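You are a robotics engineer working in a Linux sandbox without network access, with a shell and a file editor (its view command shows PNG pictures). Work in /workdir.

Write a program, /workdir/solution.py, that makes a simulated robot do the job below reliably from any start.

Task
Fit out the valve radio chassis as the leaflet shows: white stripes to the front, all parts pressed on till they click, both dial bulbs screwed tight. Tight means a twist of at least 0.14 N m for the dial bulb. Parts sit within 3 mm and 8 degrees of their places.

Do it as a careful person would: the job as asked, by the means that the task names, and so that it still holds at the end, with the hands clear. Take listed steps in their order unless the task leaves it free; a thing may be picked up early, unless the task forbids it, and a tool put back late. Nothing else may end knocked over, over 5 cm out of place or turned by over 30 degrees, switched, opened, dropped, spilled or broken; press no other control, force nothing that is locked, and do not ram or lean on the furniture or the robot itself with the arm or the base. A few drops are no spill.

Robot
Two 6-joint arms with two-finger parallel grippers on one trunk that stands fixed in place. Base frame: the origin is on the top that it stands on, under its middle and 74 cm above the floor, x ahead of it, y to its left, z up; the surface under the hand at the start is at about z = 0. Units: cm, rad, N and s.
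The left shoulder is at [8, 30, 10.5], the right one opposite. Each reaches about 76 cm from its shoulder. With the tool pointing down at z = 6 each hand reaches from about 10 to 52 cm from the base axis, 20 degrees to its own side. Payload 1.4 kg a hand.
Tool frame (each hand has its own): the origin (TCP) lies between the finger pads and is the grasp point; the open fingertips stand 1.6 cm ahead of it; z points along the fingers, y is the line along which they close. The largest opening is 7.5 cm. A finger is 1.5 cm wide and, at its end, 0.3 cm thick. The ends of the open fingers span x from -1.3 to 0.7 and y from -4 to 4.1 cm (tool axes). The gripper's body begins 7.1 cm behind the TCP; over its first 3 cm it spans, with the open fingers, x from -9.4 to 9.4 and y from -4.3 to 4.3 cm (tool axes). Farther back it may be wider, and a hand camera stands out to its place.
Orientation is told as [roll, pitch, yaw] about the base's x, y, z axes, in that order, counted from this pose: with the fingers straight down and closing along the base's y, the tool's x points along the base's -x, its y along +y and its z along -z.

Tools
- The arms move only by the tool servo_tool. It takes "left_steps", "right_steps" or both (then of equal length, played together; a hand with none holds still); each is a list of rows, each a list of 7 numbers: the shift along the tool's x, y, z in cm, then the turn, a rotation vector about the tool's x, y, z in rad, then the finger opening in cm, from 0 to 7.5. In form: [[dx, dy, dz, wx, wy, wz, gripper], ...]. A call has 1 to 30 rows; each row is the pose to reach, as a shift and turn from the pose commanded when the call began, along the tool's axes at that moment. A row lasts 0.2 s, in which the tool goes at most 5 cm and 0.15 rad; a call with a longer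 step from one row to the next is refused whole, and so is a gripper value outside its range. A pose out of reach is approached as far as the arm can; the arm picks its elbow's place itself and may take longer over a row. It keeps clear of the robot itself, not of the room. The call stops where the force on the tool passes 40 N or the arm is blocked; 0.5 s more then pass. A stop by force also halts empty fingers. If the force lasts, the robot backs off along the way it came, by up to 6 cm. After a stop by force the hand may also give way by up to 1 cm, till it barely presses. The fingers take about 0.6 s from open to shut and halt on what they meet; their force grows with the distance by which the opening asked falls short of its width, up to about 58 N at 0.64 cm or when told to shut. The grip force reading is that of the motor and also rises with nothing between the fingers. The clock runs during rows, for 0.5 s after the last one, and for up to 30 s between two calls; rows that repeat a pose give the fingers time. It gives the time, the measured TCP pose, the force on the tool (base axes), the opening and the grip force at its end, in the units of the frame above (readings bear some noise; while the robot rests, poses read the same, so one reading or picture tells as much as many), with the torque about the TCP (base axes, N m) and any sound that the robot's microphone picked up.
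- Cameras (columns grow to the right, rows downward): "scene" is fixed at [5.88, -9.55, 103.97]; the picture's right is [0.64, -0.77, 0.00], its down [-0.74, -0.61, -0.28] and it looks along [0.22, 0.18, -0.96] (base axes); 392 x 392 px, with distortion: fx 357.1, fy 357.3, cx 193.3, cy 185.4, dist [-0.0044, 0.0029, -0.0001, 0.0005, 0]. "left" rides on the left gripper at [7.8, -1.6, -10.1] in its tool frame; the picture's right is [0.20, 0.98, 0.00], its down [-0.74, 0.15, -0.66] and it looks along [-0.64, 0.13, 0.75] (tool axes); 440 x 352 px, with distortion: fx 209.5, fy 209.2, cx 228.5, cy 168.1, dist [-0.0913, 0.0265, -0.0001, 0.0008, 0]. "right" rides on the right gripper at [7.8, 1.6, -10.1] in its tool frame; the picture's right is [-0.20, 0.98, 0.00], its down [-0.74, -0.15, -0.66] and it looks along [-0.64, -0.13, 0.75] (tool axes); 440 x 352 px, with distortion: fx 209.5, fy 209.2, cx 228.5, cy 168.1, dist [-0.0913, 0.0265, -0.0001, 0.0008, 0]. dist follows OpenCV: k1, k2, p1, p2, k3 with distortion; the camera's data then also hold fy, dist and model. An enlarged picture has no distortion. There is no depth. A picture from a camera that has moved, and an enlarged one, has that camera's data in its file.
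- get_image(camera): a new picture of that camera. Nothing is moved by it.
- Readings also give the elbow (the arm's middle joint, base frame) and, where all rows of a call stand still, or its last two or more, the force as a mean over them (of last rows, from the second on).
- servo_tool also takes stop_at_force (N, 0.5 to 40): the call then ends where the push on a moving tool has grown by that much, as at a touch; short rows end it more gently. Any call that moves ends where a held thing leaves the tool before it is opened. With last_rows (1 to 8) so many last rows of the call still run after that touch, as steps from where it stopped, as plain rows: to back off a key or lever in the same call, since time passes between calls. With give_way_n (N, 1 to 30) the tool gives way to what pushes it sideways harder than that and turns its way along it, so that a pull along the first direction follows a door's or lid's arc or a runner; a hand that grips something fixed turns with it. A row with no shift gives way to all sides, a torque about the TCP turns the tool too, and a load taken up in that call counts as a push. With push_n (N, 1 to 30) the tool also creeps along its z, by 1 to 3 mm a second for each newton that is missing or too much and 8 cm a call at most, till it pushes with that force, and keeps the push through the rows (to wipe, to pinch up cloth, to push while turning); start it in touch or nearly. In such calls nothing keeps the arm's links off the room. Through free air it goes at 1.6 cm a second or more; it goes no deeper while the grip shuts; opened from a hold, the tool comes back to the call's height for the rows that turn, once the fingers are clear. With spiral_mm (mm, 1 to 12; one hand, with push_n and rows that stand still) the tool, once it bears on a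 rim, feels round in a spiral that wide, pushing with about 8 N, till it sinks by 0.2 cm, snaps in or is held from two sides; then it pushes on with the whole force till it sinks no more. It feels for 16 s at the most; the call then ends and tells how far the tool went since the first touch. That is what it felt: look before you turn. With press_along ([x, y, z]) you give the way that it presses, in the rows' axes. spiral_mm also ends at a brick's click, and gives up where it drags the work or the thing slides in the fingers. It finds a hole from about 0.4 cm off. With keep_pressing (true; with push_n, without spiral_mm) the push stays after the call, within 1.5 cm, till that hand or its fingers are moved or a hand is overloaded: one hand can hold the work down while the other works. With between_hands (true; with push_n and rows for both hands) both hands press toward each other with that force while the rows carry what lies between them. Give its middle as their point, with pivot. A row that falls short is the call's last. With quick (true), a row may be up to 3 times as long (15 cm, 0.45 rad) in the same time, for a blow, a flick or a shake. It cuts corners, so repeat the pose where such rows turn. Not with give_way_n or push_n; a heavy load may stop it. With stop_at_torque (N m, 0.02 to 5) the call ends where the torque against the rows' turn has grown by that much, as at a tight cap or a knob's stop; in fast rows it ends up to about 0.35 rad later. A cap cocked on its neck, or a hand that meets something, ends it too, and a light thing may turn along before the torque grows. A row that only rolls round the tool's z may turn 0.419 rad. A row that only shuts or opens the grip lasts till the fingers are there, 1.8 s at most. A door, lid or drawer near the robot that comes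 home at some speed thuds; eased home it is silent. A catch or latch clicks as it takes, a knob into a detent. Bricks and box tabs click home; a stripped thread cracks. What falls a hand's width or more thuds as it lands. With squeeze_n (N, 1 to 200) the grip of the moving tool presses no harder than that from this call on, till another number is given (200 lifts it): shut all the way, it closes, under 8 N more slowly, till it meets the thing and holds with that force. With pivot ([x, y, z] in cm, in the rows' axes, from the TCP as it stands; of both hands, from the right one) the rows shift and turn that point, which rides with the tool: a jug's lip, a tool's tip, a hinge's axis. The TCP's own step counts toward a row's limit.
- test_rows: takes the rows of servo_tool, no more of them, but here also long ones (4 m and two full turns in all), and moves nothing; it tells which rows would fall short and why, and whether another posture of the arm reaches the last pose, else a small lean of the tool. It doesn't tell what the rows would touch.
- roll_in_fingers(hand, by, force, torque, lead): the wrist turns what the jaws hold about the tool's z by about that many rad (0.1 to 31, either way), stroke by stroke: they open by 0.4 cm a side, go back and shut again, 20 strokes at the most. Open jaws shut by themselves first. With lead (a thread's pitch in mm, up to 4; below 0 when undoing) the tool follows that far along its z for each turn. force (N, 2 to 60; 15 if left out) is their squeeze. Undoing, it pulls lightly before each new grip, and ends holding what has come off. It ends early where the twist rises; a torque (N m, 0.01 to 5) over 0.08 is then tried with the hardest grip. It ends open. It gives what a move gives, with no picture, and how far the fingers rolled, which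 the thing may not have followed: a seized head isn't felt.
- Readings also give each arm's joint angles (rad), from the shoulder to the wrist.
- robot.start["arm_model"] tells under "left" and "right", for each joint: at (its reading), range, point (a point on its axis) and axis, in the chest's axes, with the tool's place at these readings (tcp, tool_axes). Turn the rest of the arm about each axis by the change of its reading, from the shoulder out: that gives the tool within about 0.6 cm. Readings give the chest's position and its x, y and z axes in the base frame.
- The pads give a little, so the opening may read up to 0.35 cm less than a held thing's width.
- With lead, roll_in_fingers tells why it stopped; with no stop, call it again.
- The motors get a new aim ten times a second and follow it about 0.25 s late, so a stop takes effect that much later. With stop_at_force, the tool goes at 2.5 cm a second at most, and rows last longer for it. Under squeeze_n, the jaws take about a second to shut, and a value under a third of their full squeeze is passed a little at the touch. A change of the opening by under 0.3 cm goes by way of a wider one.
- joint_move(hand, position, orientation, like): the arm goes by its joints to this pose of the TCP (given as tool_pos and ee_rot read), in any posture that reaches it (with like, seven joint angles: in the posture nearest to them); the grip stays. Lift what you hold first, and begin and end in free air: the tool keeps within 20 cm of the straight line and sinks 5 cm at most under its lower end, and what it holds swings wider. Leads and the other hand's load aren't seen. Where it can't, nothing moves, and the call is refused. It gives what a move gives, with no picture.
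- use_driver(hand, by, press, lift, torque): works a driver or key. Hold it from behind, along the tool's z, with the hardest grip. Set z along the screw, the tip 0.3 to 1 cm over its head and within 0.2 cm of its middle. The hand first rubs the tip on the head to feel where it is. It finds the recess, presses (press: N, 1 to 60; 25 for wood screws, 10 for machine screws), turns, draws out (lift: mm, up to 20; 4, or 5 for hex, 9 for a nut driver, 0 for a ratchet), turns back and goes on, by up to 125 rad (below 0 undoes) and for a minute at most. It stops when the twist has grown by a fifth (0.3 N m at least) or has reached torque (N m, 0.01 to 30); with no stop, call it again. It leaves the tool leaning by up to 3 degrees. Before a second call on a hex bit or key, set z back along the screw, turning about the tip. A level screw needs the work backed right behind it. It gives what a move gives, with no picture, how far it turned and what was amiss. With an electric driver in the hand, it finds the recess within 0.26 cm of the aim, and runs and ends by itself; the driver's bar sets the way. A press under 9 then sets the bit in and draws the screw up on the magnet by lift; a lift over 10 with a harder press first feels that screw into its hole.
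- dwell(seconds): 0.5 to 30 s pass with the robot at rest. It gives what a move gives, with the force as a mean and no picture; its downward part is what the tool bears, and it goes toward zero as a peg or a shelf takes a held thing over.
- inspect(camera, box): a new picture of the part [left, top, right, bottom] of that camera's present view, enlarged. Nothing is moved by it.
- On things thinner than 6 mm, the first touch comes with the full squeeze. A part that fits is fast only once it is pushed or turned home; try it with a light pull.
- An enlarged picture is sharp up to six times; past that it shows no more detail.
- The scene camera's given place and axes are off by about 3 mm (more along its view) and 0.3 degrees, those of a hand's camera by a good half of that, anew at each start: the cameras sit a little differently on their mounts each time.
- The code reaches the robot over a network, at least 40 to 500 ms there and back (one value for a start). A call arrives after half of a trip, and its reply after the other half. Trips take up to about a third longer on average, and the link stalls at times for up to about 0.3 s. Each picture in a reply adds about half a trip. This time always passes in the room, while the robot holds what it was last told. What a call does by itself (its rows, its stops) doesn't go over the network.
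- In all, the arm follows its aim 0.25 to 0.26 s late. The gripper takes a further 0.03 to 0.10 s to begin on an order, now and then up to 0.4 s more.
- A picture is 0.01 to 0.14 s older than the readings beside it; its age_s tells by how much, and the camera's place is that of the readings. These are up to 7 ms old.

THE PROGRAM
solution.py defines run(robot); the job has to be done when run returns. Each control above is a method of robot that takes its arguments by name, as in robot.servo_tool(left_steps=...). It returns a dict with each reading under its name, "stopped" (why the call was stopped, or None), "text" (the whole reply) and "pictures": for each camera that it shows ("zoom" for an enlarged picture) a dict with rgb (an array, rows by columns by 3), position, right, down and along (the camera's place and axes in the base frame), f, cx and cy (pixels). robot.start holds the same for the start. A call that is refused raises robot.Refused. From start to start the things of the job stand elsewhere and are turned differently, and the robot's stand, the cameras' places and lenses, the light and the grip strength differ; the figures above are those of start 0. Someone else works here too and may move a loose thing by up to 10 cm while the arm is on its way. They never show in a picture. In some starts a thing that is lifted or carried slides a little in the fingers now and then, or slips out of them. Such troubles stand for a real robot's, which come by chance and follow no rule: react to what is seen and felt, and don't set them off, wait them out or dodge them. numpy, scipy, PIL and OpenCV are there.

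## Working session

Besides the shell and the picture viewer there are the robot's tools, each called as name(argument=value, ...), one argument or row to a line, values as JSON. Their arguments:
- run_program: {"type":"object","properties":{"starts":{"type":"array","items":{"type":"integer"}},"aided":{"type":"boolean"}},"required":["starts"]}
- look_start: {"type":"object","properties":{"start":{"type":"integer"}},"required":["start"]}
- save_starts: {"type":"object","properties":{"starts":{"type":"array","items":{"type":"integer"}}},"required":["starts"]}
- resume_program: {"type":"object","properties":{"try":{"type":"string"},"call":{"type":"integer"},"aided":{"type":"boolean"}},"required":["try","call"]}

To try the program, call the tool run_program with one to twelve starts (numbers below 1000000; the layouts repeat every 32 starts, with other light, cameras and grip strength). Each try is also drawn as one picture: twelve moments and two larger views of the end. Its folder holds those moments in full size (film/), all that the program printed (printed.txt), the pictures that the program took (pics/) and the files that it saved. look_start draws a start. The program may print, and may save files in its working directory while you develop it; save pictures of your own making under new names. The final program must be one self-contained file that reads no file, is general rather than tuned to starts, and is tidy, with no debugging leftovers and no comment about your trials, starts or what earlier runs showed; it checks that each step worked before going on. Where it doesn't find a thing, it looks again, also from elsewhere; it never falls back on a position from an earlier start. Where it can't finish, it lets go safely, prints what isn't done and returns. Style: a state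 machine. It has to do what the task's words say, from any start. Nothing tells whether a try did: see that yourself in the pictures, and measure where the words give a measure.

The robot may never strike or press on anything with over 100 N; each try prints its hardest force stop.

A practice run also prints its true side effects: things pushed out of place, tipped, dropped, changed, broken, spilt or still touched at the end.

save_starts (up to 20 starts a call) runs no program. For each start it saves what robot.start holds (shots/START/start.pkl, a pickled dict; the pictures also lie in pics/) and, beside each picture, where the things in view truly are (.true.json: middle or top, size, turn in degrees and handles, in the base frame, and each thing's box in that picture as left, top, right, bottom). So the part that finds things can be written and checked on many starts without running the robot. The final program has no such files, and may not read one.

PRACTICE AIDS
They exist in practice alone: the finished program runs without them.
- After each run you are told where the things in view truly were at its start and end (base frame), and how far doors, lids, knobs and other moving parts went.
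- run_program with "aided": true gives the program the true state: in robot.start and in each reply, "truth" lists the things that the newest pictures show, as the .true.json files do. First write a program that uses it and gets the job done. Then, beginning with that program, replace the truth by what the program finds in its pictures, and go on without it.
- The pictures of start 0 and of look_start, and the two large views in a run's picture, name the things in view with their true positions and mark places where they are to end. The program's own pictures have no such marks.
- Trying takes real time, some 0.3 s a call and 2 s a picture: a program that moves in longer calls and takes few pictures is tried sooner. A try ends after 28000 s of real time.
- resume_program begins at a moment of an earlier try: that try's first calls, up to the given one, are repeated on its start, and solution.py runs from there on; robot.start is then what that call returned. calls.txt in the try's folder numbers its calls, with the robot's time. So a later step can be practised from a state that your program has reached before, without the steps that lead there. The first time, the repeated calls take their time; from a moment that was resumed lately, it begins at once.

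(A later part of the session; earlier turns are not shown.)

```bash
cd /workdir && cat src/a_geom.py src/d_arm.py
```

```text
from enum import Enum
from functools import lru_cache

import numpy as np
import cv2
from scipy.sparse.csgraph import dijkstra
from scipy.spatial import ConvexHull
from scipy.spatial.transform import Rotation

EX, EY, EZ = np.eye(3)
TOOL_DOWN = np.diag([-1.0, 1.0, -1.0])


def unit(v):
    return v / np.maximum(np.linalg.norm(v, axis=-1, keepdims=True), 1e-12)


def wrap(a):
    return (a + np.pi) % (2 * np.pi) - np.pi


def rot(v):
    return Rotation.from_rotvec(np.array(v, float)).as_matrix()


def rotvec(R):
    return Rotation.from_matrix(R).as_rotvec()


def rot_z(a):
    return rot(np.multiply.outer(a, EZ))


def rot_y(a):
    return rot(np.multiply.outer(a, EY))


def circle(count):
    return rot_z(np.arange(count) * 2 * np.pi / count)[:, :, 0]


def grid(x0, x1, y0, y1, step, z=0.0):
    x, y = np.meshgrid(np.arange(x0, x1 + 1e-6, step), np.arange(y0, y1 + 1e-6, step))
    return np.c_[x.ravel(), y.ravel(), np.full(x.size, z)]


def pose(R=np.eye(3), p=(0, 0, 0)):
    R, p = np.asarray(R, float), np.asarray(p, float)
    T = np.zeros(np.broadcast_shapes(R.shape[:-2], p.shape[:-1]) + (4, 4))
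    T[..., :3, :3], T[..., :3, 3], T[..., 3, 3] = R, p, 1
    return T


def inv(T):
    R = np.swapaxes(T[..., :3, :3], -1, -2)
    return pose(R, -(R @ T[..., :3, 3:])[..., 0])


def apply(T, points):
    """Moves points by a pose; many poses give a row of points for each."""
    if T.ndim > 2:
        return np.atleast_2d(points) @ np.swapaxes(T[..., :3, :3], -1, -2) + T[..., None, :3, 3]
    return np.asarray(points, float) @ T[:3, :3].T + T[:3, 3]


def shifted(T, d):
    return pose(T[..., :3, :3], T[..., :3, 3] + d)


def blend(A, B, s):
    s = np.asarray(s, float)[..., None]
    return pose(rot(s * rotvec(B[:3, :3] @ A[:3, :3].T)) @ A[:3, :3], A[:3, 3] + s * (B[:3, 3] - A[:3, 3]))


def apart(A, B):
    """Distance and angle between two poses."""
    return np.linalg.norm(A[:3, 3] - B[:3, 3]), np.linalg.norm(rotvec(A[:3, :3] @ B[:3, :3].T))


# ---------------------------------------------------------------- arm kinematics
# Joints are counted alike for both arms: swing, shoulder, elbow, wrist pitch, wrist yaw, roll.
SHOULDER_OUT, SHOULDER_Z, UPPER_ARM, FOREARM, FOREARM_BEND = 2.0, 10.5, 26.4, 25.224, 0.2402
WRIST_LINK, HAND_LENGTH, HAND_OFFSET = 7.406, 16.625, 4.40
JOINT_LOW = np.array([-2.58, -1.536, 0.035, -1.536, -1.536, -2.059])
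JOINT_HIGH = np.array([2.58, 2.059, 3.054, 1.536, 1.536, 2.059])
ARM_BASE = {"left": np.array([6.0, 30.0, 0.0]), "right": np.array([6.0, -30.0, 0.0])}


def joints_from_reading(side, angles):
    s = -1.0 if side == "left" else 1.0
    return np.array([s * angles[0], angles[1], angles[3], angles[4], s * (angles[5] - np.pi / 2), s * angles[6]])


def arm_chain(side, q):
    """Tool pose, and a point and the axis of every joint, for joint angles of any leading shape."""
    q = np.asarray(q, float)
    c, s = np.cos(q[..., :1]), np.sin(q[..., :1])
    out, across = c * EX + s * EY, c * EY - s * EX

    def in_plane(a):
        return np.sin(a) * out + np.cos(a) * EZ

    pitch = np.cumsum(q[..., 1:4], axis=-1)
    shoulder = ARM_BASE[side] + SHOULDER_OUT * out + SHOULDER_Z * EZ
    elbow = shoulder + UPPER_ARM * in_plane(pitch[..., :1])
    wrist = elbow + FOREARM * in_plane(pitch[..., 1:2] - FOREARM_BEND)
    ahead, under = in_plane(pitch[..., 2:]), in_plane(pitch[..., 2:] + np.pi / 2)
    centre = wrist + WRIST_LINK * ahead
    z = np.cos(q[..., 4:5]) * ahead + np.sin(q[..., 4:5]) * np.cross(under, ahead)
    x = np.cos(q[..., 5:]) * under + np.sin(q[..., 5:]) * np.cross(z, under)
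    T = pose(np.stack([x, np.cross(z, x), z], -1), centre + HAND_LENGTH * z + HAND_OFFSET * x)
    zero = np.zeros_like(out)
    return (T, np.stack([zero + ARM_BASE[side], shoulder, elbow, wrist, centre, centre], -2),
            np.stack([zero + EZ, across, across, across, under, z], -2))


def forward(side, q):
    return arm_chain(side, q)[0]


def inverse(side, T):
    """Joint angles for tool poses, and how far the arm is from stretched or folded (below 0: out of reach)."""
    x, z = T[..., :3, 0], T[..., :3, 2]
    centre = T[..., :3, 3] - HAND_LENGTH * z - HAND_OFFSET * x - ARM_BASE[side]
    swing = np.arctan2(centre[..., 1], centre[..., 0])
    c, s = np.cos(swing)[..., None], np.sin(swing)[..., None]
    out, across = c * EX + s * EY, c * EY - s * EX
    pitch = np.arctan2((z * out).sum(-1), z[..., 2]) % (2 * np.pi)
    yaw = -np.arcsin(np.clip((z * across).sum(-1), -1, 1))
    under = np.cos(pitch)[..., None] * out - np.sin(pitch)[..., None] * EZ
    roll = np.arctan2((x * np.cross(z, under)).sum(-1), (x * under).sum(-1))
    radius = np.hypot(centre[..., 0], centre[..., 1])
    r = radius - SHOULDER_OUT - WRIST_LINK * np.sin(pitch)
    h = centre[..., 2] - SHOULDER_Z - WRIST_LINK * np.cos(pitch)
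    cosine = (r * r + h * h - UPPER_ARM ** 2 - FOREARM ** 2) / (2 * UPPER_ARM * FOREARM)
    bend = np.arccos(np.clip(cosine, -1, 1))
    shoulder = np.arctan2(r, h) - np.arctan2(FOREARM * np.sin(bend), UPPER_ARM + FOREARM * np.cos(bend))
    elbow = bend + FOREARM_BEND
    q = np.stack([swing, shoulder, elbow, pitch - shoulder - elbow, yaw, roll], -1)
    return q, np.minimum(bend - 0.25, (radius - 5.0) / 20)


def jacobian(side, q, point=None):
    """Shift (cm) of a point on the tool and turn (rad) of the tool, in base axes, for each joint."""
    T, points, axes = arm_chain(side, q)
    point = T[:3, 3] if point is None else point
    return np.vstack([np.cross(axes, point - points).T, axes.T])


def pose_from_reading(side, reply):
    R = Rotation.from_euler("xyz", reply[side + "_ee_rot"]).as_matrix() @ TOOL_DOWN
    return pose(R, reply[side + "_tool_pos"])


# ---------------------------------------------------------------- keeping clear of things
class Room:
    """Boxes and cylinders over the table, to be kept clear of."""

    def __init__(self, bulk):
        self.poses = np.array([T for T, _, _ in bulk], np.float32)
        self.halves = np.array([half for _, half, _ in bulk], np.float32)
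        self.round = np.array([is_round for _, _, is_round in bulk])
        self.extent = (np.abs(self.poses[:, :3, :3]) @ self.halves[:, :, None])[:, :, 0]

    def clearance(self, balls, most=3.0):
        """For balls (x, y, z, radius) of any leading shape: the room around each, up to so much."""
        flat = balls.reshape(-1, 4).astype(np.float32).T.copy()
        gaps = np.minimum(flat[2] - flat[3], most)
        reach = flat[3] + most
        low, high = flat[:3] - reach, flat[:3] + reach
        starts, ends = self.poses[:, :3, 3] - self.extent, self.poses[:, :3, 3] + self.extent
        for k in np.flatnonzero((starts < high.max(1, initial=-999)).all(1) & (ends > low.min(1, initial=999)).all(1)):
            near = np.flatnonzero(((starts[k, :, None] < high) & (ends[k, :, None] > low)).all(0))
            out = np.abs(self.poses[k, :3, :3].T @ (flat[:3, near] - self.poses[k, :3, 3:]))
            if self.round[k]:
                out = np.array([np.hypot(out[0], out[1]), out[2]]) - self.halves[k, 1:, None]
            else:
                out -= self.halves[k, :, None]
            distance = np.linalg.norm(np.maximum(out, 0), axis=0) + np.minimum(out.max(0), 0)
            gaps[near] = np.minimum(gaps[near], distance - flat[3, near])
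        return gaps.reshape(balls.shape[:-1])


def finger_balls():
    """One finger as balls; y counts outwards from its inner face."""
    balls = []
    for z, radius, count in ((1.42, 0.2, 3), (0.75, 0.32, 3), (-0.15, 0.48, 3), (-1.25, 0.68, 3), (-2.6, 0.95, 3)):
        for x in np.linspace(0.6 - 0.8 * radius, z - 2.15 + 1.2 * radius, count):
            balls.append((x, radius, z, radius))
    return np.array(balls + [(x, 1.35, z, 1.4) for x, z in ((-0.6, -4.6), (-2.8, -4.6), (-5.0, -4.9), (-0.6, -6.4), (-8.0, -7.0))])


FINGER_BALLS = finger_balls()
TIP_BALLS = 18
BODY_BALLS = np.array([(x, y, -8.3, 1.6) for x in (-0.8, -4.4, -7.9) for y in (-2.9, 0, 2.9)]
                      + [(-4.4, 0, -11.5, 3.4), (-7.6, 0, -10.3, 2.1), (-4.4, 0, -16.6, 4.3)])
CAMERA_BALLS = np.array([(8.4, 1.7, -10.7, 2.2), (5.2, 1.1, -11.2, 1.3), (2.2, 0.6, -11.4, 1.3)])
GUARDED_BALLS = np.array([(x, side * y, z, r) for side in (1, -1) for x, y, z, r in (
    (0, 3.9, 1.4, 0.05), (-0.6, 5.1, -4.6, 1.1), (-5, 5.1, -4.9, 0.85), (-8, 5.1, -7, 1.1), (-0.8, 2.9, -8.3, 1.15), (-7.9, 2.9, -8.3, 1.0))]
    + [(-4.4, 0, -11.5, 2.5), (-4.4, 0, -16.6, 2.4), (8.4, 1.7, -10.7, 0.9), (4, 0.9, -11.3, 0.65)])
CAMERA_MOUNT = {"left": pose(rot((-0.599, -0.488, 1.303)), (7.758, -1.606, -9.998)),
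                "right": pose(rot((-0.515, -0.633, 1.690)), (7.762, 1.607, -10.069))}
FIELD = np.linspace(-1.4, 1.4, 57)
NO_LOAD = np.zeros((0, 4))


def fingers_at(opening):
    finger = FINGER_BALLS + np.multiply.outer(np.divide(opening, 2), [0, 1, 0, 0])[..., None, :]
    return np.stack([finger, finger * (1, -1, 1, 1)], -2).reshape(finger.shape[:-2] + (2 * len(FINGER_BALLS), 4))


def moved_balls(T, balls):
    centres = apply(T, balls[..., :3])
    return np.concatenate([centres, np.broadcast_to(balls[..., 3:], centres.shape[:-1] + (1,))], -1)


def from_line(points, start, end):
    """Distances of rows of points from the lines between two points."""
    start, span = start[..., None, :], (end - start)[..., None, :]
    share = np.clip(((points - start) * span).sum(-1) / (span * span).sum(-1), 0, 1)
    return np.linalg.norm(points - start - share[..., None] * span, axis=-1)


def guard_gap(side, q):
    """About how far the hand is from where the robot itself stops it short of its trunk, the arm's base or the upper arm."""
    T, points, axes = arm_chain(side, q)
    base, shoulder, elbow, wrist, centre = (points[..., k, :] for k in range(5))
    hand = apply(T, GUARDED_BALLS[:, :3] * (1, -1 if side == "left" else 1, 1))
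    hand = np.concatenate([hand, np.stack([centre - 4.0 * axes[..., 4, :], wrist], -2)], -2)
    back = 0.73 * np.cross(unit(elbow - shoulder), axes[..., 1, :])
    out = np.maximum(np.abs(hand - ARM_BASE[side] - 0.85 * EX) - (1.05, 8.45, 4.65), 0)
    gaps = [from_line(hand, 0 * EZ, 6.2 * EZ) - 4.9, from_line(hand, base, base + 10 * EZ) - 5.25,
            np.linalg.norm(out, axis=-1) - 2.7, from_line(hand, shoulder + back, elbow + back) - 5.7]
    return (np.min(gaps, 0) - np.r_[GUARDED_BALLS[:, 3], 3.5, 4.45]).min(-1)


def dense(path, step=0.03):
    """A path of joint angles with no joint going farther than so much from point to point."""
    path = np.asarray(path)
    counts = np.maximum(np.ceil(np.abs(np.diff(path[:, :6], axis=0)).max(1) / step), 1).astype(int)
    return np.vstack([a + (b - a) * np.arange(n)[:, None] / n for a, b, n in zip(path, path[1:], counts)] + [path[-1]])


def gripper_solids(opening):
    """What the gripper hides from its own camera, with a little to spare."""
    corners = np.array([(0.75, -0.12, 1.75), (-0.7, -0.12, 1.75), (0.75, 0.5, 1.75), (-0.7, 0.5, 1.75),
                        (0.85, -0.05, -5.6), (0.85, 3.0, -5.6), (-7.9, -0.05, -5.6), (-7.9, 3.0, -5.6)])
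    fingers = [hull_planes((corners + (0, opening / 2, 0)) * (1, side, 1)) for side in (1, -1)]
    return Solids(fingers + [box_planes((-9.6, -6.5, -16), (1.0, 6.5, -5.5))])


# ---------------------------------------------------------------- one arm
STIFFNESS = np.array([80.0, 80.0, 80.0, 10.0, 10.0, 10.0])
FRICTION = np.array([5.0, 10.0, 9.0, 8.0, 7.0, 8.0]) * 1e-3
JOINT_COSTS = np.array([1.0, 1.0, 0.8, 0.6, 0.6, 0.4])
# How far the hand may truly lie from its readings, in six groups of six: the joints' zeros, their sag under the
# hand's weight, their errors that change with their angles, the stand, the camera's mount, and the rest.
ERROR_SIZES = np.array([(0.015, 0.03, 0.04, 0.045, 0.035, 0.035), (0.001, 0.03, 0.04, 0.045, 0.02, 0.005),
                        (0.005, 0.05, 0.015, 0.01, 0.01, 0.003), (1.3, 0.8, 0.5, 0.01, 0.01, 0.02),
                        (0.12, 0.12, 0.15, 0.004, 0.004, 0.004), (0.045, 0.045, 0.045, 0.002, 0.002, 0.002)]).ravel()
JOINTS, STAND, MOUNT, REST = slice(0, 18), slice(18, 24), slice(24, 30), slice(30, 36)


def kinship(q, other, width):
    """How alike postures are, from 0 to 1."""
    return np.exp(-(((q - other) * JOINT_COSTS / width) ** 2).sum(-1))


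class Mishap(Exception):
    """A move ended otherwise than it was meant to."""


class Arm:
    """Moves one arm, and learns from its camera where its hand truly is."""

    def __init__(self, robot, side):
        self.robot, self.side = robot, side
        self.errors, self.doubt, self.snapped = np.zeros(36), np.diag(ERROR_SIZES ** 2), False
        self.parking = np.array([1.1 if side == "left" else -1.0, -0.5, 1.5, 1.0, 0, 0])
        self.read(robot.start)
        self.aim, self.aim_known = self.joints.copy(), False
        self.opening, self.last_look, self.troubles, self.barred = 7.5, self.joints, [], []
        self.lens, self.gain = View(robot.start["pictures"][side]), np.ones(3, np.float32)
        self.fixed_balls = np.vstack([BODY_BALLS, CAMERA_BALLS * (1, -1 if side == "left" else 1, 1, 1)])
        self.field = self.free_field()
        q = np.random.default_rng(0).uniform((-2.3, -0.9, 0.3, 0.4, -0.9, -1.9), (2.3, 1.0, 2.7, 1.48, 0.9, 1.9), (14000, 6))
        T = forward(side, q)
        self.lookouts = q[(np.abs(T[:, 2, 3] - 24) < 9) & (T[:, 2, 2] < -0.6) & (T[:, 0, 3] > 0)]
        self.novelty = np.ones(len(self.lookouts))

    def read(self, reply):
        q = joints_from_reading(self.side, reply[self.side + "_joint angles"])
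        weights = np.repeat([100.0, 1500.0], 3)
        gap = difference(pose_from_reading(self.side, reply), forward(self.side, q)) * weights
        rows = np.vstack([jacobian(self.side, q) * weights[:, None], 2000 * np.eye(6)])
        self.joints = q + np.linalg.lstsq(rows, np.r_[gap, np.zeros(6)], rcond=None)[0]
        self.width = reply[self.side + "_gripper_width"]
        self.force = np.array(reply.get(self.side + "_mean force", reply[self.side + "_force"]))
        self.twist = reply[self.side + "_torque"][2]
        self.snapped |= any(line.startswith("heard") and ("snap" in line or "click" in line) for line in reply["text"].splitlines())
        return reply

    def parked(self):
        return np.abs(self.joints - self.parking).max() < 0.1

    # where the hand is
    def error_terms(self, q):
        T, points, axes = arm_chain(self.side, q)
        levers = T[..., None, :3, 3] - 12 * T[..., None, :3, 2] - 4 * T[..., None, :3, 0] - points
        return np.stack([np.ones_like(q), (levers[..., 0] * axes[..., 1] - levers[..., 1] * axes[..., 0]) / 30, np.cos(q) - 0.7], -2)

    def joint_errors(self, q):
        return (self.errors[JOINTS].reshape(3, 6) * self.error_terms(q)).sum(-2)

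    def ends(self):
        base, stand, mount, rest = pose(p=ARM_BASE[self.side]), self.errors[STAND], self.errors[MOUNT], self.errors[REST]
        return nudged(base, stand) @ inv(base), nudged(np.eye(4), mount + rest)

    def hand(self, q=None):
        q = self.joints if q is None else q
        before, after = self.ends()
        return before @ forward(self.side, q + self.joint_errors(q)) @ after

    def solve(self, T):
        """The readings at which the hand truly has these poses, and how far they are inside its reach."""
        before, after = self.ends()
        true, margin = inverse(self.side, inv(before) @ T @ inv(after))
        q = true - self.joint_errors(true - self.joint_errors(true))
        return q, np.minimum(margin, np.minimum(q - JOINT_LOW, JOINT_HIGH - q).min(-1))

    def sensitivity(self, point):
        """How the errors shift and turn the hand, told about a point in the room."""
        T, J = self.hand(), jacobian(self.side, self.joints, point)
        own = lever(point - T[:3, 3]) @ np.kron(np.eye(2), T[:3, :3])
        return np.hstack([J * term for term in self.error_terms(self.joints)] + [lever(point - ARM_BASE[self.side]), own, own])

    def uncertainty(self, point):
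        G = self.sensitivity(point)
        return G @ self.doubt @ G.T

    def learn(self, fit, T, own=np.zeros((6, 6))):
        """Takes in that a thing at T, give or take its own covariance, was seen as the fit tells. Gives its likeliest pose."""
        G = -self.sensitivity(T[:3, 3])
        before = G @ self.doubt @ G.T + own
        weight, step = np.linalg.inv(before), difference(fit.T, T)
        gain = self.doubt @ G.T @ weight
        self.errors = self.errors + gain @ step
        self.doubt = self.doubt - gain @ (before - np.linalg.inv(weight + fit.information)) @ gain.T
        return nudged(T, own @ weight @ step)

    def distrust(self, share):
        """Gives up a share of what was learnt."""
        self.doubt = self.doubt + share * (np.diag(ERROR_SIZES ** 2) - self.doubt)

    def forget_locals(self):
        kept = np.ones(36)
        kept[REST] = 0.9 * np.exp(-np.abs(self.joints - self.last_look).sum() / 0.5)
        fresh = (1 - kept ** 2) * ERROR_SIZES ** 2
        fresh[STAND] += np.array([0.015, 0.015, 0, 0, 0, 0.0003]) ** 2
        self.errors, self.doubt = self.errors * kept, self.doubt * np.outer(kept, kept) + np.diag(fresh)
        self.last_look = self.joints

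    # pictures
    def look(self, points=None, size=None):
        """A picture, enlarged on some points with so much around them if they are given."""
        self.forget_locals()
        if points is None:
            picture = self.robot.get_image(camera=self.side)["pictures"][self.side]
        else:
            pixels, depth = self.aimed(self.lens).project(np.atleast_2d(points))
            rim = size * self.lens.focal[0] / np.maximum(depth, 3.0)[:, None]
            low, high, whole = (pixels - rim).min(0), (pixels + rim).max(0), self.lens.size
            span = whole * np.clip(((high - low) / whole).max(), 0.17, 0.99)
            corner = np.clip((low + high - span) / 2, 0, whole - span - 1)
            picture = self.robot.inspect(camera=self.side, box=[int(v) for v in (*corner, *(corner + span))])["pictures"]["zoom"]
        return self.aimed(View(picture))

    def aimed(self, view):
        T = self.hand()
        view.camera, view.blockers, view.gain = T @ CAMERA_MOUNT[self.side], gripper_solids(self.width).at(T), self.gain
        return view

    def sight(self, q, spots, near):
        """How well the camera would show spots (point and normal) from each posture, from 0 to 1."""
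        cameras, spots = (self.hand(q) @ CAMERA_MOUNT[self.side]).astype(np.float32), spots.astype(np.float32)
        rays = spots[:, :3] - cameras[:, None, :3, 3]
        local, distance = rays @ cameras[:, :3, :3], np.linalg.norm(rays, axis=-1)
        cells = (local[..., :2] / np.maximum(local[..., 2:], 0.1) + FIELD[-1]) / (FIELD[1] - FIELD[0])
        cells = np.clip(cells + 0.5, 0, len(FIELD) - 1).astype(np.int16)
        facing = np.clip(-(rays * spots[:, 3:6]).sum(-1) / distance / 0.4 - 0.85, 0, 1)
        return self.field[cells[..., 1], cells[..., 0]] * np.minimum(near / distance, 1) ** 2 * facing

    def free_field(self):
        """The directions in which the camera sees past the open fingers."""
        view = self.aimed(self.lens)
        points = apply(view.camera, 30 * np.stack(np.broadcast_arrays(FIELD, FIELD[:, None], 1.0), -1).reshape(-1, 3))
        free = view.shows(points, 10).reshape(len(FIELD), -1).astype(np.uint8)
        return np.clip((cv2.distanceTransform(free, cv2.DIST_L2, 3) - 1) / 3.5, 0, 1) ** 0.7

    # room taken up
    def balls(self, q, opening, load=NO_LOAD, T=None):
        """The hand, what it holds and the arm as balls; the fingertips come first."""
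        T = self.hand(q) if T is None else T
        _, points, axes = arm_chain(self.side, q)
        links = [points[..., 4, :] - 4.0 * axes[..., 4, :], points[..., 3, :]]
        links += [points[..., 3, :] + s * (points[..., 2, :] - points[..., 3, :]) for s in (0.25, 0.5, 0.75, 1.0)]
        links = np.stack(links, -2)
        links = np.concatenate([links, np.full(links.shape[:-1] + (1,), 5.0)], -1)
        return np.concatenate([moved_balls(T, fingers_at(opening)), moved_balls(T, np.vstack([self.fixed_balls, load])), links], -2)

    def clearance(self, room, q, opening, load=NO_LOAD, T=None):
        """The room around each ball, and last that which the robot's own guard may still grant."""
        balls = self.balls(q, opening, load, T)
        gaps = room.clearance(balls)
        if len(load):
            points, held = arm_chain(self.side, q)[1], slice(-6 - len(load), -6)
            for a, b, radius in ((0, 1, 4.6), (1, 2, 3.7)):
                distance = from_line(balls[..., held, :3], points[..., a, :], points[..., b, :])
                gaps[..., held] = np.minimum(gaps[..., held], distance - load[:, 3] - radius)
        return np.concatenate([gaps, self.guard(q)[..., None] + 0.2], -1)

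    def guard(self, q):
        """How far the hand is from where the robot stops it, less about the postures that the robot has barred."""
        errors = [(max(guard_gap(self.side, other), 0) + 0.4) * kinship(q, other, 0.25) for other in self.barred]
        return guard_gap(self.side, q) - np.max(errors, 0, initial=0)

    def allowed(self, q):
        """Whether the robot's own guard lets the arm have these joint angles. Where that is in doubt, the robot is asked."""
        if not -0.2 < self.guard(q) < 2.0:
            return self.guard(q) > 0
        way = [self.aim] + [np.r_[end[0], -0.6, 1.6, 1.3, end[4:]] for end in (self.aim, q)] + [q]
        aims = np.vstack([np.linspace(a, b, 11)[1:] for a, b in zip(way, way[1:])])
        barred = "30 (row" in self.robot.test_rows(**self.rows(aims))["text"]
        self.barred += [q] * barred
        return not barred

    def shyness(self, q):
        """A cost for postures like those in which something has gone wrong."""
        return sum(2.5 * kinship(q, other, 0.2) for other in self.troubles)

    def bulk(self, q):
        """This arm as something for the other one to keep clear of."""
        points = arm_chain(self.side, q)[1]
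        upper = [np.r_[points[1] + s * (points[2] - points[1]), 5.0] for s in (0, 0.25, 0.5, 0.75)]
        balls = np.vstack([self.balls(q, 7.5)[2 * len(FINGER_BALLS) - 8:], upper, np.r_[self.hand(q)[:3, 3], 4.0]])
        return [post_at(x, y, r + 2, z - r - 2, z + r + 2) for x, y, z, r in balls] + [post_at(*points[0, :2], 7.0, 0, 12)]

    # moving
    def rows(self, aims):
        steps = inv(forward(self.side, self.aim)) @ forward(self.side, aims)
        turns = rotvec(steps[:, :3, :3])
        for before, turn in zip(turns, turns[1:]):
            if before @ turn < -4:
                turn -= 2 * np.pi * unit(turn)
        return {self.side + "_steps": np.c_[steps[:, :3, 3], turns, np.full(len(steps), self.opening)].tolist()}

    def play(self, aims, opening=None, **options):
        """Sends joint aims as rows."""
        self.opening = self.opening if opening is None else float(np.clip(opening, 0, 7.5))
        aims = np.clip(np.atleast_2d(aims), JOINT_LOW + 0.002, JOINT_HIGH - 0.002)
        for first in range(0, len(aims), 30):
            reply = self.read(self.robot.servo_tool(**self.rows(aims[first:first + 30]), **options))
            self.aim = aims[first:first + 30][-1]
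            self.aim_known &= bool(guard_gap(self.side, aims[first:first + 30]).min() > 2.0)
            if reply["stopped"] or "out of reach" in reply["text"]:
                self.barred += [self.joints] * ("would meet" in reply["text"])
                self.aim, self.aim_known = self.joints.copy(), False
                raise Mishap(reply["stopped"] or "the arm fell short")

    def follow(self, path, speed=1.0, opening=None, rest=0, **options):
        """Goes from the present aim through the joint aims of a path, starting and ending gently."""
        path = np.vstack([self.aim, np.clip(path, JOINT_LOW + 0.002, JOINT_HIGH - 0.002)])
        path = dense(np.c_[path, np.r_[np.ravel(speed)[0], np.broadcast_to(speed, len(path) - 1)]])
        path, speed = path[:, :6], path[1:, 6]
        T = forward(self.side, path)
        shifts = np.linalg.norm(np.diff(T[:, :3, 3], axis=0), axis=1)
        turns = np.linalg.norm(rotvec(T[1:, :3, :3] @ np.swapaxes(T[:-1, :3, :3], 1, 2)), axis=1)
        lengths = np.max([shifts / 4.7, turns / 0.14, np.abs(np.diff(path, axis=0)).max(1) / 0.2], axis=0) / speed
        marks = np.r_[0, np.cumsum(lengths + 1e-9)]
        count = int(np.ceil(marks[-1] + min(marks[-1], 2.0)))
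        pace = np.minimum(np.minimum(np.arange(1, count + 1), np.arange(count, 0, -1)) / 3, 1.0)
        pace = pace if marks[-1] <= pace.sum() else np.ones(count)
        times = np.cumsum(pace) / pace.sum() * marks[-1]
        aims = np.array([np.interp(times, marks, column) for column in path.T]).T
        self.play(np.vstack([aims] + [aims[-1]] * rest), opening, **options)

    def renew_aim(self):
        """In free air: makes the robot's aim and the one reckoned with here the same again."""
        q = np.clip(self.joints, JOINT_LOW + 0.03, JOINT_HIGH - 0.03)
        T = forward(self.side, q)
        angles = Rotation.from_matrix(T[:3, :3] @ TOOL_DOWN).as_euler("xyz")
        try:
            self.read(self.robot.joint_move(hand=self.side, position=T[:3, 3].tolist(), orientation=angles.tolist()))
        except self.robot.Refused:
            return
        self.aim, self.aim_known = q, True

    def miss(self, q, point):
        """How far a point that rides with the hand, and the hand's turn, are from where they would be at q."""
        gap = jacobian(self.side, self.joints, point) @ (q - self.joints)
        return np.linalg.norm(gap[:3]), np.linalg.norm(gap[3:])

    def settle(self, T, point=None, within=0.1, tries=4):
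        """Works off what friction leaves between the hand and a pose close by."""
        q = self.solve(T)[0]
        point = T[:3, 3] if point is None else point
        for _ in range(tries):
            shift, turn = self.miss(q, point)
            if shift < within and turn < 0.2 * within:
                return
            if not self.aim_known:
                self.aim = self.joints + np.clip(self.aim - self.joints, -2 * FRICTION, 2 * FRICTION)
            lead = np.clip(self.aim - self.joints - 0.3 * (q - self.joints), -3 * FRICTION, 3 * FRICTION)
            self.follow([q + np.where(np.abs(q - self.joints) > 2 * FRICTION, 0.8 * FRICTION * np.sign(q - self.joints), lead)], 0.6)

    def leading(self, path, pushes, point):
        """Aims that lead a path of readings by the joints' friction and by pushes downwards."""
        lead, aims = np.clip(self.aim - self.joints, -1.5 * FRICTION, 1.5 * FRICTION), []
        for before, q, push in zip(path, path[1:], pushes):
            lead = lead + (FRICTION * np.sign(q - before) - lead) * np.clip(np.abs(q - before) / 0.002 - 0.3, 0, 0.6)
            aims.append(q + lead + self.give(q, point, push))
        return aims

    def glide(self, path, speed, push=0.0, point=None, rest=0):
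        """Follows a path of readings closely, with a push downwards that grows along it."""
        self.follow(self.leading(path, push * np.linspace(0, 1, len(path))[1:] ** 2, point), speed, rest=rest)

    def trace(self, path, push, point):
        """Follows a path of readings closely, a row to each point, pushing downwards all the way."""
        self.play(self.leading(path, np.full(len(path), push), point))

    def give(self, q, point, push):
        """How far the soft joints give way when a point on the hand pushes down so hard."""
        return jacobian(self.side, q, point)[2] * -push / 100 / STIFFNESS

    def grip(self, opening, squeeze=200):
        self.play([self.aim] * 3, opening, squeeze_n=squeeze)
```

```bash
cd /workdir && cat src/c_models.py
```

```text
# ---------------------------------------------------------------- the kit
PLATE, BAKELITE, CHARCOAL, WHITE, BLACK = (135, 138, 130), (70, 45, 36), (48, 46, 42), (230, 225, 215), (14, 12, 10)
FORMER, METAL, BRASS, VALVE_BASE = (150, 95, 50), (185, 185, 178), (190, 150, 50), (40, 37, 35)
ORANGE, PAPER, RUST = (232, 122, 55), (232, 220, 198), (125, 68, 35)
PINS = ((0.98, 0), (0, 0.8), (0, -0.8), (-0.65, 0))
BOARD_TOP, DECK, SOCKET_TOP, HOLDER_TOP = 2.0, 4.22, 5.92, 5.82
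BACK_ROW, MIDDLE_ROW, FRONT_ROW = 7.2, 0.4, -7.3


def block_at(low, high):
    """A box as the arm's planning knows it: pose, half sizes and whether it is round."""
    low, high = np.array(low, float), np.array(high, float)
    return pose(p=(low + high) / 2), (high - low) / 2, False


def post_at(x, y, radius, bottom, top):
    return pose(p=(x, y, (bottom + top) / 2)), np.array([radius, radius, (top - bottom) / 2]), True


def placed(bulk, T):
    return [(T @ P, half, is_round) for P, half, is_round in bulk]


def chassis_model():
    s, bulk = Shape(), [block_at((-10.5, -16.5, 0), (10.5, 16.5, DECK)), block_at((4.9, -16.0, 0), (10.0, -10.0, 8.85))]
    s.box((-10.37, -16.4, 0), (10.37, 16.4, DECK), None, 0.25, foot=False)
    s.box((5.04, -15.83, DECK), (9.76, -10.15, 8.77), CHARCOAL, 0.5, foot=False)
    labels = [(4.35, 13.5, (200, 200, 195)), (4.35, 7.2, (62, 85, 135)), (4.35, 1.0, (62, 85, 135)), (4.35, -5.6, (70, 70, 66)),
              (-2.45, 14.0, (70, 130, 80)), (-2.45, 8.4, (180, 70, 62)), (-2.45, 2.8, (200, 160, 55)),
              (-2.45, -2.8, (180, 70, 62)), (-2.45, -8.4, (115, 75, 135)), (-2.45, -14.0, (175, 135, 70)),
              (-9.25, 14.0, (205, 115, 70)), (-9.25, -14.0, (220, 205, 160))]
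    for x, y, colour in labels:
        s.label(x, y, DECK, 0.9, 1.4, colour, PLATE, 1.5)
    sockets = [(BACK_ROW, 13.5, False), (BACK_ROW, -5.6, False)] + [(MIDDLE_ROW, 14 - 5.6 * k, k % 2 == 0) for k in range(6)]
    for x, y, ringed in sockets:
        r, z = 1.74 if ringed else 1.89, SOCKET_TOP
        if ringed:
            s.lathe(x, y, [(1.95, DECK, None, None), (1.95, 5.07, None, None)], 0.5)
        s.lathe(x, y, [(r, 5.07 if ringed else DECK, BAKELITE, False), (r, z, BAKELITE, False)])
        for dx, dy in PINS:
            s.disc(x + dx, y + dy, z, 0.29, BLACK, BAKELITE, 0.5)
        s.patch([(x - r, y - 0.17, z), (x - 1.09, y - 0.17, z), (x - 1.09, y + 0.17, z), (x - r, y + 0.17, z)],
                WHITE, BAKELITE, sides=(0, 1, 2))
        bulk.append(post_at(x, y, 1.9, DECK, z))
    for y in (7.2, 1.0):
        s.lathe(BACK_ROW, y, [(1.67, DECK, CHARCOAL, False), (1.67, SOCKET_TOP, CHARCOAL, False)])
        s.disc(BACK_ROW, y, SOCKET_TOP, 0.48, BLACK, CHARCOAL, 0.5)
        bulk.append(post_at(BACK_ROW, y, 1.7, DECK, SOCKET_TOP))
    for side in (1, -1):
        low, high = (FRONT_ROW - 1.0, 14 * side - 1.8, DECK), (FRONT_ROW + 1.0, 14 * side + 1.8, SOCKET_TOP)
        s.box(low, high, CHARCOAL)
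        for dy in (0.95, -0.95):
            s.disc(FRONT_ROW, 14 * side + dy, SOCKET_TOP, 0.32, BLACK, CHARCOAL, 0.5)
        s.lathe(FRONT_ROW, 9.6 * side, [(0.83, DECK, None, None), (0.83, HOLDER_TOP, None, True)])
        s.disc(FRONT_ROW, 9.6 * side, HOLDER_TOP, 0.5, None, None)
        bulk += [block_at(low, high), post_at(FRONT_ROW, 9.6 * side, 0.8, DECK, HOLDER_TOP)]
    for y in (4.9, 0, -4.9):
        s.lathe(FRONT_ROW, y, [(0.28, 4.7, BRASS, None), (0.28, 5.6, BRASS, False)], sides=16)
        bulk += [post_at(FRONT_ROW, y, 0.3, DECK, 5.7), post_at(FRONT_ROW, y, 0.7, DECK, 4.6)]
    return s.done(), bulk


CHASSIS, CHASSIS_BULK = chassis_model()


class Furniture:
    """Something that stands by the chassis, about at `usual`. `top` is the half size and height of a flat top."""

    def __init__(self, name, shape, bulk, usual, top=None):
        self.name, self.shape, self.bulk, self.usual, self.top = name, shape.done(), bulk, pose(p=usual), top


def add_ground(s, length, width, z, colour):
    """Spots just inside the edge of an oblong top, and on the mat just outside it."""
    edge = circle(32) / np.abs(circle(32)).max(1, keepdims=True)
    s.tint(edge * (length - 0.6, width - 0.6, 0) + z * EZ, EZ, colour)
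    s.tint(edge * (length + 1.0, width + 1.0, 0), EZ, MAT)


def plank(name, usual, holes):
    s = Shape()
    s.box((-15.88, -6.62, 0), (15.88, 6.62, BOARD_TOP - 0.04), WOOD)
    for radius, places in holes.items():
        for x, y in places:
            s.disc(x, y, BOARD_TOP, radius, CHARCOAL, WOOD)
    add_ground(s, 15.9, 6.7, BOARD_TOP, WOOD)
    return Furniture(name, s, [block_at((-16, -6.7, 0), (16, 6.7, BOARD_TOP))], usual, (16, 6.7, BOARD_TOP))


def tray(usual):
    s, a, b, z = Shape(), 8.0, 6.5, 2.5
    s.patch([(a, 0.8 - b, z), (a, b - 0.8, z), (a - 0.8, b, z), (0.8 - a, b, z), (-a, b - 0.8, z), (-a, 0.8 - b, z),
             (0.8 - a, -b, z), (a - 0.8, -b, z)], ORANGE, MAT)
    s.bodies.append(box_planes((-a, -b, 0), (a, b, z)))
    add_ground(s, a, b, z, ORANGE)
    walls = [block_at((-a, y - 0.3, 0), (a, y + 0.3, z)) for y in (0.3 - b, b - 0.3)]
    return Furniture("tray", s, walls + [block_at((x - 0.3, -b, 0), (x + 0.3, b, z)) for x in (0.3 - a, a - 0.3)], usual)


def speaker_basket(usual):
    s = Shape()
    s.lathe(0, 0, [(4.6, 0, RUST, False), (4.6, 0.25, RUST, False), (2.13, 2.6, RUST, None), (2.13, 4.13, RUST, True)])
    s.lid(1.5, 4.13, RUST)
    s.tint(4.2 * circle(12) + 0.5 * EZ, EZ, RUST)
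    s.tint(5.3 * circle(12), EZ, MAT)
    return Furniture("speaker basket", s, [post_at(0, 0, r, 0, z) for r, z in ((4.6, 1.0), (3.7, 2.0), (2.6, 4.2))], usual)


def leaflet(usual):
    s, lean = Shape(), pose(rot_y(0.525))
    s.patch(apply(lean, [(0, 21.1, 0.5), (0, -21.1, 0.5), (0, -21.1, 30.6), (0, 21.1, 30.6)]), PAPER, None)
    s.bodies += [box_planes((0.05, -21.1, 0), (0.5, 21.1, 30.6)) @ inv(lean), box_planes((1.0, -21.1, 0), (15, 21.1, 0.5))]
    rim = [(0, y, 1.0) for y in range(-20, 21, 4)] + [(0, y, z) for y in (-20.6, 20.6) for z in range(2, 20, 3)]
    s.tint(apply(lean, rim), -lean[:3, 0], PAPER)
    s.tint([(-0.6, y, 0) for y in range(-20, 21, 4)] + [(x, y, 0) for y in (-22, 22) for x in range(0, 12, 2)], EZ, MAT)
    return Furniture("leaflet", s, placed([block_at((-0.05, -21.2, 0), (13, 21.2, 30.8))], lean), usual)


COIL_HOLES, BLOCK_HOLES, BULB_HOLES = [(12.8, 3.5), (12.8, -3.5), (6.4, 3.5)], [(0, 3.5), (0, -3.5)], [(-6.4, 3.5), (-6.4, -3.5)]
VALVE_HOLES, CAPACITOR_HOLES = [(6.4, 3.5)] + BLOCK_HOLES + BULB_HOLES, [(12.8, -3.5), (6.4, -3.5)]
BOARD = plank("board", (5.0, -25.6, 0), {1.15: COIL_HOLES, 0.55: BULB_HOLES, 0.27: [(x, y + d) for x, y in BLOCK_HOLES for d in (0.95, -0.95)]})
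RACK = plank("rack", (4.0, 26.0, 0), {1.15: VALVE_HOLES, 0.5: CAPACITOR_HOLES})
FURNITURE = [leaflet((23.5, 0, 0)), leaflet((23.9, -61.0, 0)), BOARD, RACK, tray((-1.5, -42.5, 0)), speaker_basket((14.6, -42.6, 0))]


# ---------------------------------------------------------------- the parts
# A part's origin is the middle of its body's underside; z runs up its axis and -x through its stripe.
AZIMUTHS = 24
LYING = rot_y(np.pi / 2)


class Kind:
    """A kind of part: how it looks, how it may lie, and where it may be held.

    Going to its seat, it is among other things from `rise` above it, has to be well aligned from `entry` above it,
    and is pressed on with `push` at the most.
    """

    def __init__(self, name, shape, colour, middle, profile, tail, heights, backs, turns=AZIMUTHS, stripe=None):
        self.name, self.shape, self.colour, self.middle = name, shape.done(), colour, np.array([0, 0, middle])
        self.radius, self.top, self.tail = max(r for r, _ in profile), profile[-1][1], tail
        self.heights, self.backs, self.turns = heights, backs, turns
        self.entry, self.rise, self.lift, self.push = tail, tail, max(tail + 0.4, 1.3), 24
        self.stripe = None if stripe is None else np.array(stripe, float)
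        self.bulk = [post_at(0, 0, r, low, high) for (r, high), low in zip(profile, [-tail] + [z for _, z in profile])]
        levels = np.linspace(self.radius - tail, self.top - self.radius, 4)
        self.balls = np.array([(0, 0, z, self.radius) for z in levels])
        self.widths = np.full(AZIMUTHS, 2 * self.radius)
        self.lying = pose(LYING, self.radius * EZ)
        self.stands, self.holes = True, (None, [])
        self.pinches = [((0, 0, z), EY, 2 * self.radius) for z in np.linspace(0.2, 0.8, 5) * self.top]

    def rests(self, upright):
        """How it stands or lies on a level, turned every way that looks different, its middle over the origin."""
        turns = pose(rot_z(np.arange(AZIMUTHS) * 2 * np.pi / AZIMUTHS))
        poses = pose(p=[self.tail * EZ]) if upright else turns @ self.lying
        return shifted(poses, -apply(poses, self.middle)[:, 0] * (1, 1, 0))


def add_pins(s, places, radius, length, weight=1.0):
    for x, y in places:
        s.lathe(x, y, [(radius - 0.08, -length, None, False), (radius, 0.15 - length, None, None), (radius, 0, None, None)], weight, 16)


def valve(name, colour, glass, height):
    s = Shape()
    s.lathe(0, 0, [(1.525, 0, VALVE_BASE, False), (1.525, 2.15, VALVE_BASE, True)])
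    s.lathe(0, 0, [(r, z, colour, False if k else None) for k, (r, z) in enumerate(glass)])
    s.patch([(-1.55, 0.18, 0.07), (-1.55, -0.18, 0.07), (-1.55, -0.18, 2.05), (-1.55, 0.18, 2.05)], WHITE, VALVE_BASE, 2.0)
    add_pins(s, PINS, 0.16, 1.5)
    radii, levels = np.array(glass).T
    s.band(1.525, [1.0], VALVE_BASE)
    for z in (4.0, 6.0, 7.5):
        s.band(np.interp(z, levels, radii), [z], colour or (115, 112, 98))
    s.lid(0.7, levels[-1] - 0.2, colour or (115, 112, 98))
    profile = [(1.1, 0), (1.6, 3.0), (radii.max(), levels[-1] - 1.0), (1.35, levels[-1])]
    stripe = [(-1.55, 0, z, -1, 0, 0) for z in (0.45, 1.05, 1.65)]
    kind = Kind(name, s, colour or VALVE_BASE, 6.0 if colour else 1.0, profile, 1.5, [height], [0, 0.5], 1, stripe)
    kind.stands, kind.holes = False, (RACK, VALVE_HOLES)
    return kind


def coil(name, colour):
    s = Shape()
    s.lathe(0, 0, [(1.48, 0, FORMER, True), (1.48, 1.45, colour, None), (1.55, 1.5, colour, True), (1.55, 3.95, colour, True),
                   (1.48, 4.0, FORMER, None), (1.48, 4.5, FORMER, False), (1.38, 4.58, FORMER, False)])
    s.disc(0, 0, 4.6, 1.33, colour, FORMER)
    s.patch([(-1.42, -0.165, 4.62), (-0.47, -0.165, 4.62), (-0.47, 0.165, 4.62), (-1.42, 0.165, 4.62)], WHITE, colour, 2.0, (0, 1, 2))
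    s.patch([(-1.5, 0.165, 0.07), (-1.5, -0.165, 0.07), (-1.5, -0.165, 1.4), (-1.5, 0.165, 1.4)], WHITE, FORMER, 1.0, (1, 3))
    add_pins(s, PINS, 0.16, 1.5)
    s.band(1.55, [2.0, 3.4], colour)
    s.band(1.48, [0.6], FORMER)
    s.lid(0.8, 4.6, colour)
    return Kind(name, s, colour, 3.0, [(1.1, 0), (1.55, 4.6)], 1.5, [3.2], [0, 0.5], 1, [(x, 0, 4.62, 0, 0, 1) for x in (-0.8, -1.0, -1.2)])


def capacitor(name, colour):
    s = Shape()
    s.lathe(0, 0, [(1.39, 0, None, True), (1.39, 0.47, None, None), (1.5, 0.52, METAL, True), (1.5, 1.4, colour, True),
                   (1.5, 6.0, METAL, True), (1.5, 6.65, None, False), (1.35, 6.8, None, True)])
    add_pins(s, [(0, 0)], 0.4, 1.5)
    s.band(1.5, [1.9, 3.7, 5.5], colour)
    s.band(1.5, [0.9], METAL)
    s.band(0.4, [-0.8], METAL)
    kind = Kind(name, s, colour, 3.7, [(0.4, 0), (1.5, 6.8)], 1.5, [4.2, 5.4], [0, 0.5])
    kind.stands, kind.holes = False, (RACK, CAPACITOR_HOLES)
    return kind


def can(name):
    s = Shape()
    s.lathe(0, 0, [(2.2, 0, None, False), (2.2, 7.0, None, True), (2.02, 7.2, None, True)])
    s.lid(0.7, 7.2, WHITE)
    s.lid(1.8, 7.2, WHITE)
    s.band(2.2, [5.5], (150, 145, 130))
    kind = Kind(name, s, WHITE, 7.2, [(2.2, 7.2)], 0, [6.3], [0, 0.5])
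    kind.entry, kind.rise, kind.push = 0.9, 6.3, 12
    return kind


def knob(name, colour, radius):
    s = Shape()
    s.lathe(0, 0, [(radius, 0, colour, False), (radius, 1.68, colour, False), (radius - 0.19, 1.9, colour, True)])
    s.band(radius, [0.9], colour)
    s.lid(0.7 * radius, 1.9, colour)
    kind = Kind(name, s, colour, 1.2, [(radius, 1.9)], 0, [1.0], [0.9, 1.15])
    kind.entry, kind.rise, kind.push = 1.05, 1.05, 12
    kind.balls = np.c_[(radius - 0.8) * circle(6) + 0.95 * EZ, np.full(6, 0.95)]
    return kind


def bulb(name, colour):
    s = Shape()
    s.lathe(0, 0, [(0.46, -0.9, None, False), (0.46, 0, None, None)], sides=16)
    s.lathe(0, 0, [(0.45, 0, None, False), (0.75, 0.45, None, False), (0.75, 1.6, None, False), (0.55, 2.08, None, False),
                   (0.2, 2.3, None, False)])
    s.band(0.75, [1.2], colour)
    s.lid(0.4, 2.15, colour)
    s.band(0.46, [-0.5], BRASS)
    kind = Kind(name, s, colour, 1.2, [(0.46, 0), (0.75, 2.3)], 0.9, [1.3], [0.8, 1.0, 1.2])
    kind.stands, kind.holes, kind.entry = False, (BOARD, BULB_HOLES), 0.72
    return kind


def block(name, colour):
    s = Shape()
    s.rounded_box((-0.8, -1.6, 0), (0.8, 1.6, 1.94), 0.21, colour)
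    add_pins(s, [(0, 0.95), (0, -0.95)], 0.19, 1.5, 0.5)
    for y in (0.95, -0.95):
        s.disc(0, y, 1.95, 0.19, BRASS, colour)
    s.tint([(0, y, z) for y in (0.95, -0.95) for z in (-0.6, -1.1)], EX, METAL)
    s.tint([(0, y, z) for y in (0.95, -0.95) for z in (-0.6, -1.1)], -EX, METAL)
    for side in (1, -1):
        s.tint([(0.8 * side, y, z) for y in (-1.1, 0, 1.1) for z in (0.45, 1.45)], side * EX, colour)
        s.tint([(0, 1.6 * side, z) for z in (0.5, 1.4)], side * EY, colour)
        s.tint([(0, y, 0.95 + 0.95 * side) for y in (-0.4, 0.4)], side * EZ, colour)
    kind = Kind(name, s, colour, 0.95, [(1.8, 1.9)], 1.5, [0.8, 1.0], [0.95, 1.15, 1.35, 1.55], 2)
    kind.bulk = [block_at((-0.8, -1.6, 0), (0.8, 1.6, 1.9)), block_at((-0.2, -1.16, -1.5), (0.2, 1.16, 0))]
    kind.balls = np.array([(0, y, z, r) for y in (-0.96, 0.96) for z, r in ((0.95, 1.05), (-1.2, 0.3))])
    kind.widths, kind.lying, kind.stands = np.array([3.2, 1.6, 3.2, 1.6]), pose(LYING, 0.8 * EZ), False
    kind.pinches = [((0, 0, z), EY, 3.2) for z in (0.25, 0.7, 1.2, 1.65)] + [((0, y, 0.23), EZ, 3.35) for y in (0.95, -0.95)]
    kind.holes = BOARD, BLOCK_HOLES
    return kind


STRAIGHT_GLASS = ((1.44, 2.15), (1.70, 3.2), (1.70, 7.55), (1.14, 8.62), (0.37, 9.0))
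RED_VALVE = valve("red valve", (165, 45, 38), STRAIGHT_GLASS, 6.8)
GOLD_VALVE = valve("gold valve", (175, 130, 55), STRAIGHT_GLASS, 6.8)
BLACK_VALVE = valve("black valve", (52, 49, 46), ((1.41, 2.15), (1.45, 3.2), (2.1, 6.65), (2.06, 7.7), (1.43, 8.97), (0.43, 9.4)), 7.4)
CLEAR_VALVE = valve("clear valve", None, ((1.4, 2.15), (1.5, 3.25), (2.05, 6.0), (1.95, 6.8), (1.36, 8.26), (1.34, 9.15), (0.5, 9.9)), 6.6)
GREEN_COIL, YELLOW_COIL = coil("green coil", (65, 140, 65)), coil("yellow coil", (225, 180, 45))
PURPLE_COIL, CAPACITOR = coil("purple coil", (125, 68, 145)), capacitor("capacitor", (65, 95, 160))
BROWN_KNOB, BLACK_KNOB = knob("brown knob", (72, 46, 36), 1.28), knob("black knob", (50, 48, 45), 1.88)
ORANGE_BLOCK, CREAM_BLOCK = block("orange block", ORANGE), block("cream block", (240, 230, 190))
CAN, BULB = can("screening can"), bulb("dial bulb", (218, 202, 160))

# The leaflet's steps: each part's kind and where its origin goes on the chassis. Low parts come before tall neighbours.
STEPS = [[(BULB, (FRONT_ROW, 9.6, 6.0)), (BULB, (FRONT_ROW, -9.6, 6.0)),
          (BROWN_KNOB, (FRONT_ROW, 4.9, 4.8)), (BROWN_KNOB, (FRONT_ROW, -4.9, 4.8)), (BLACK_KNOB, (FRONT_ROW, 0, 4.8)),
          (ORANGE_BLOCK, (FRONT_ROW, 14.0, SOCKET_TOP)), (CREAM_BLOCK, (FRONT_ROW, -14.0, SOCKET_TOP))],
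         [(CAPACITOR, (BACK_ROW, 1.0, SOCKET_TOP)), (CAPACITOR, (BACK_ROW, 7.2, SOCKET_TOP)),
          (PURPLE_COIL, (MIDDLE_ROW, -8.4, SOCKET_TOP)), (YELLOW_COIL, (MIDDLE_ROW, 2.8, SOCKET_TOP)),
          (GREEN_COIL, (MIDDLE_ROW, 14.0, SOCKET_TOP)),
          (BLACK_VALVE, (BACK_ROW, -5.6, SOCKET_TOP)), (CLEAR_VALVE, (BACK_ROW, 13.5, SOCKET_TOP))],
         [(CAN, (MIDDLE_ROW, -8.4, DECK)), (CAN, (MIDDLE_ROW, 2.8, DECK)), (CAN, (MIDDLE_ROW, 14.0, DECK)),
          (GOLD_VALVE, (MIDDLE_ROW, -14.0, SOCKET_TOP)), (RED_VALVE, (MIDDLE_ROW, -2.8, SOCKET_TOP)),
          (RED_VALVE, (MIDDLE_ROW, 8.4, SOCKET_TOP))]]
KIT = [kind for step in STEPS for kind, _ in step]
KINDS = list(dict.fromkeys(KIT))
# How a kit is laid out: where on which plank a kind may be, and on which levels it may stand (True) or lie (False).
LIES = [(0.0, False), (BOARD_TOP, False)]
USUAL = {**{kind: (*kind.holes, []) for kind in (RED_VALVE, GOLD_VALVE, BLACK_VALVE, CLEAR_VALVE, BULB)},
         **{kind: (*kind.holes, LIES) for kind in (CAPACITOR, ORANGE_BLOCK, CREAM_BLOCK)},
         **{kind: (BOARD, COIL_HOLES, LIES + [(0.0, True), (BOARD_TOP, True)]) for kind in (PURPLE_COIL, YELLOW_COIL, GREEN_COIL)},
         **{kind: (None, [], [(BOARD_TOP, True)]) for kind in (BLACK_KNOB, BROWN_KNOB)},
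         CAN: (RACK, [(12.8, 3.5), (-12.8, 3.5), (-12.8, -3.5)], [(BOARD_TOP, True)])}
```

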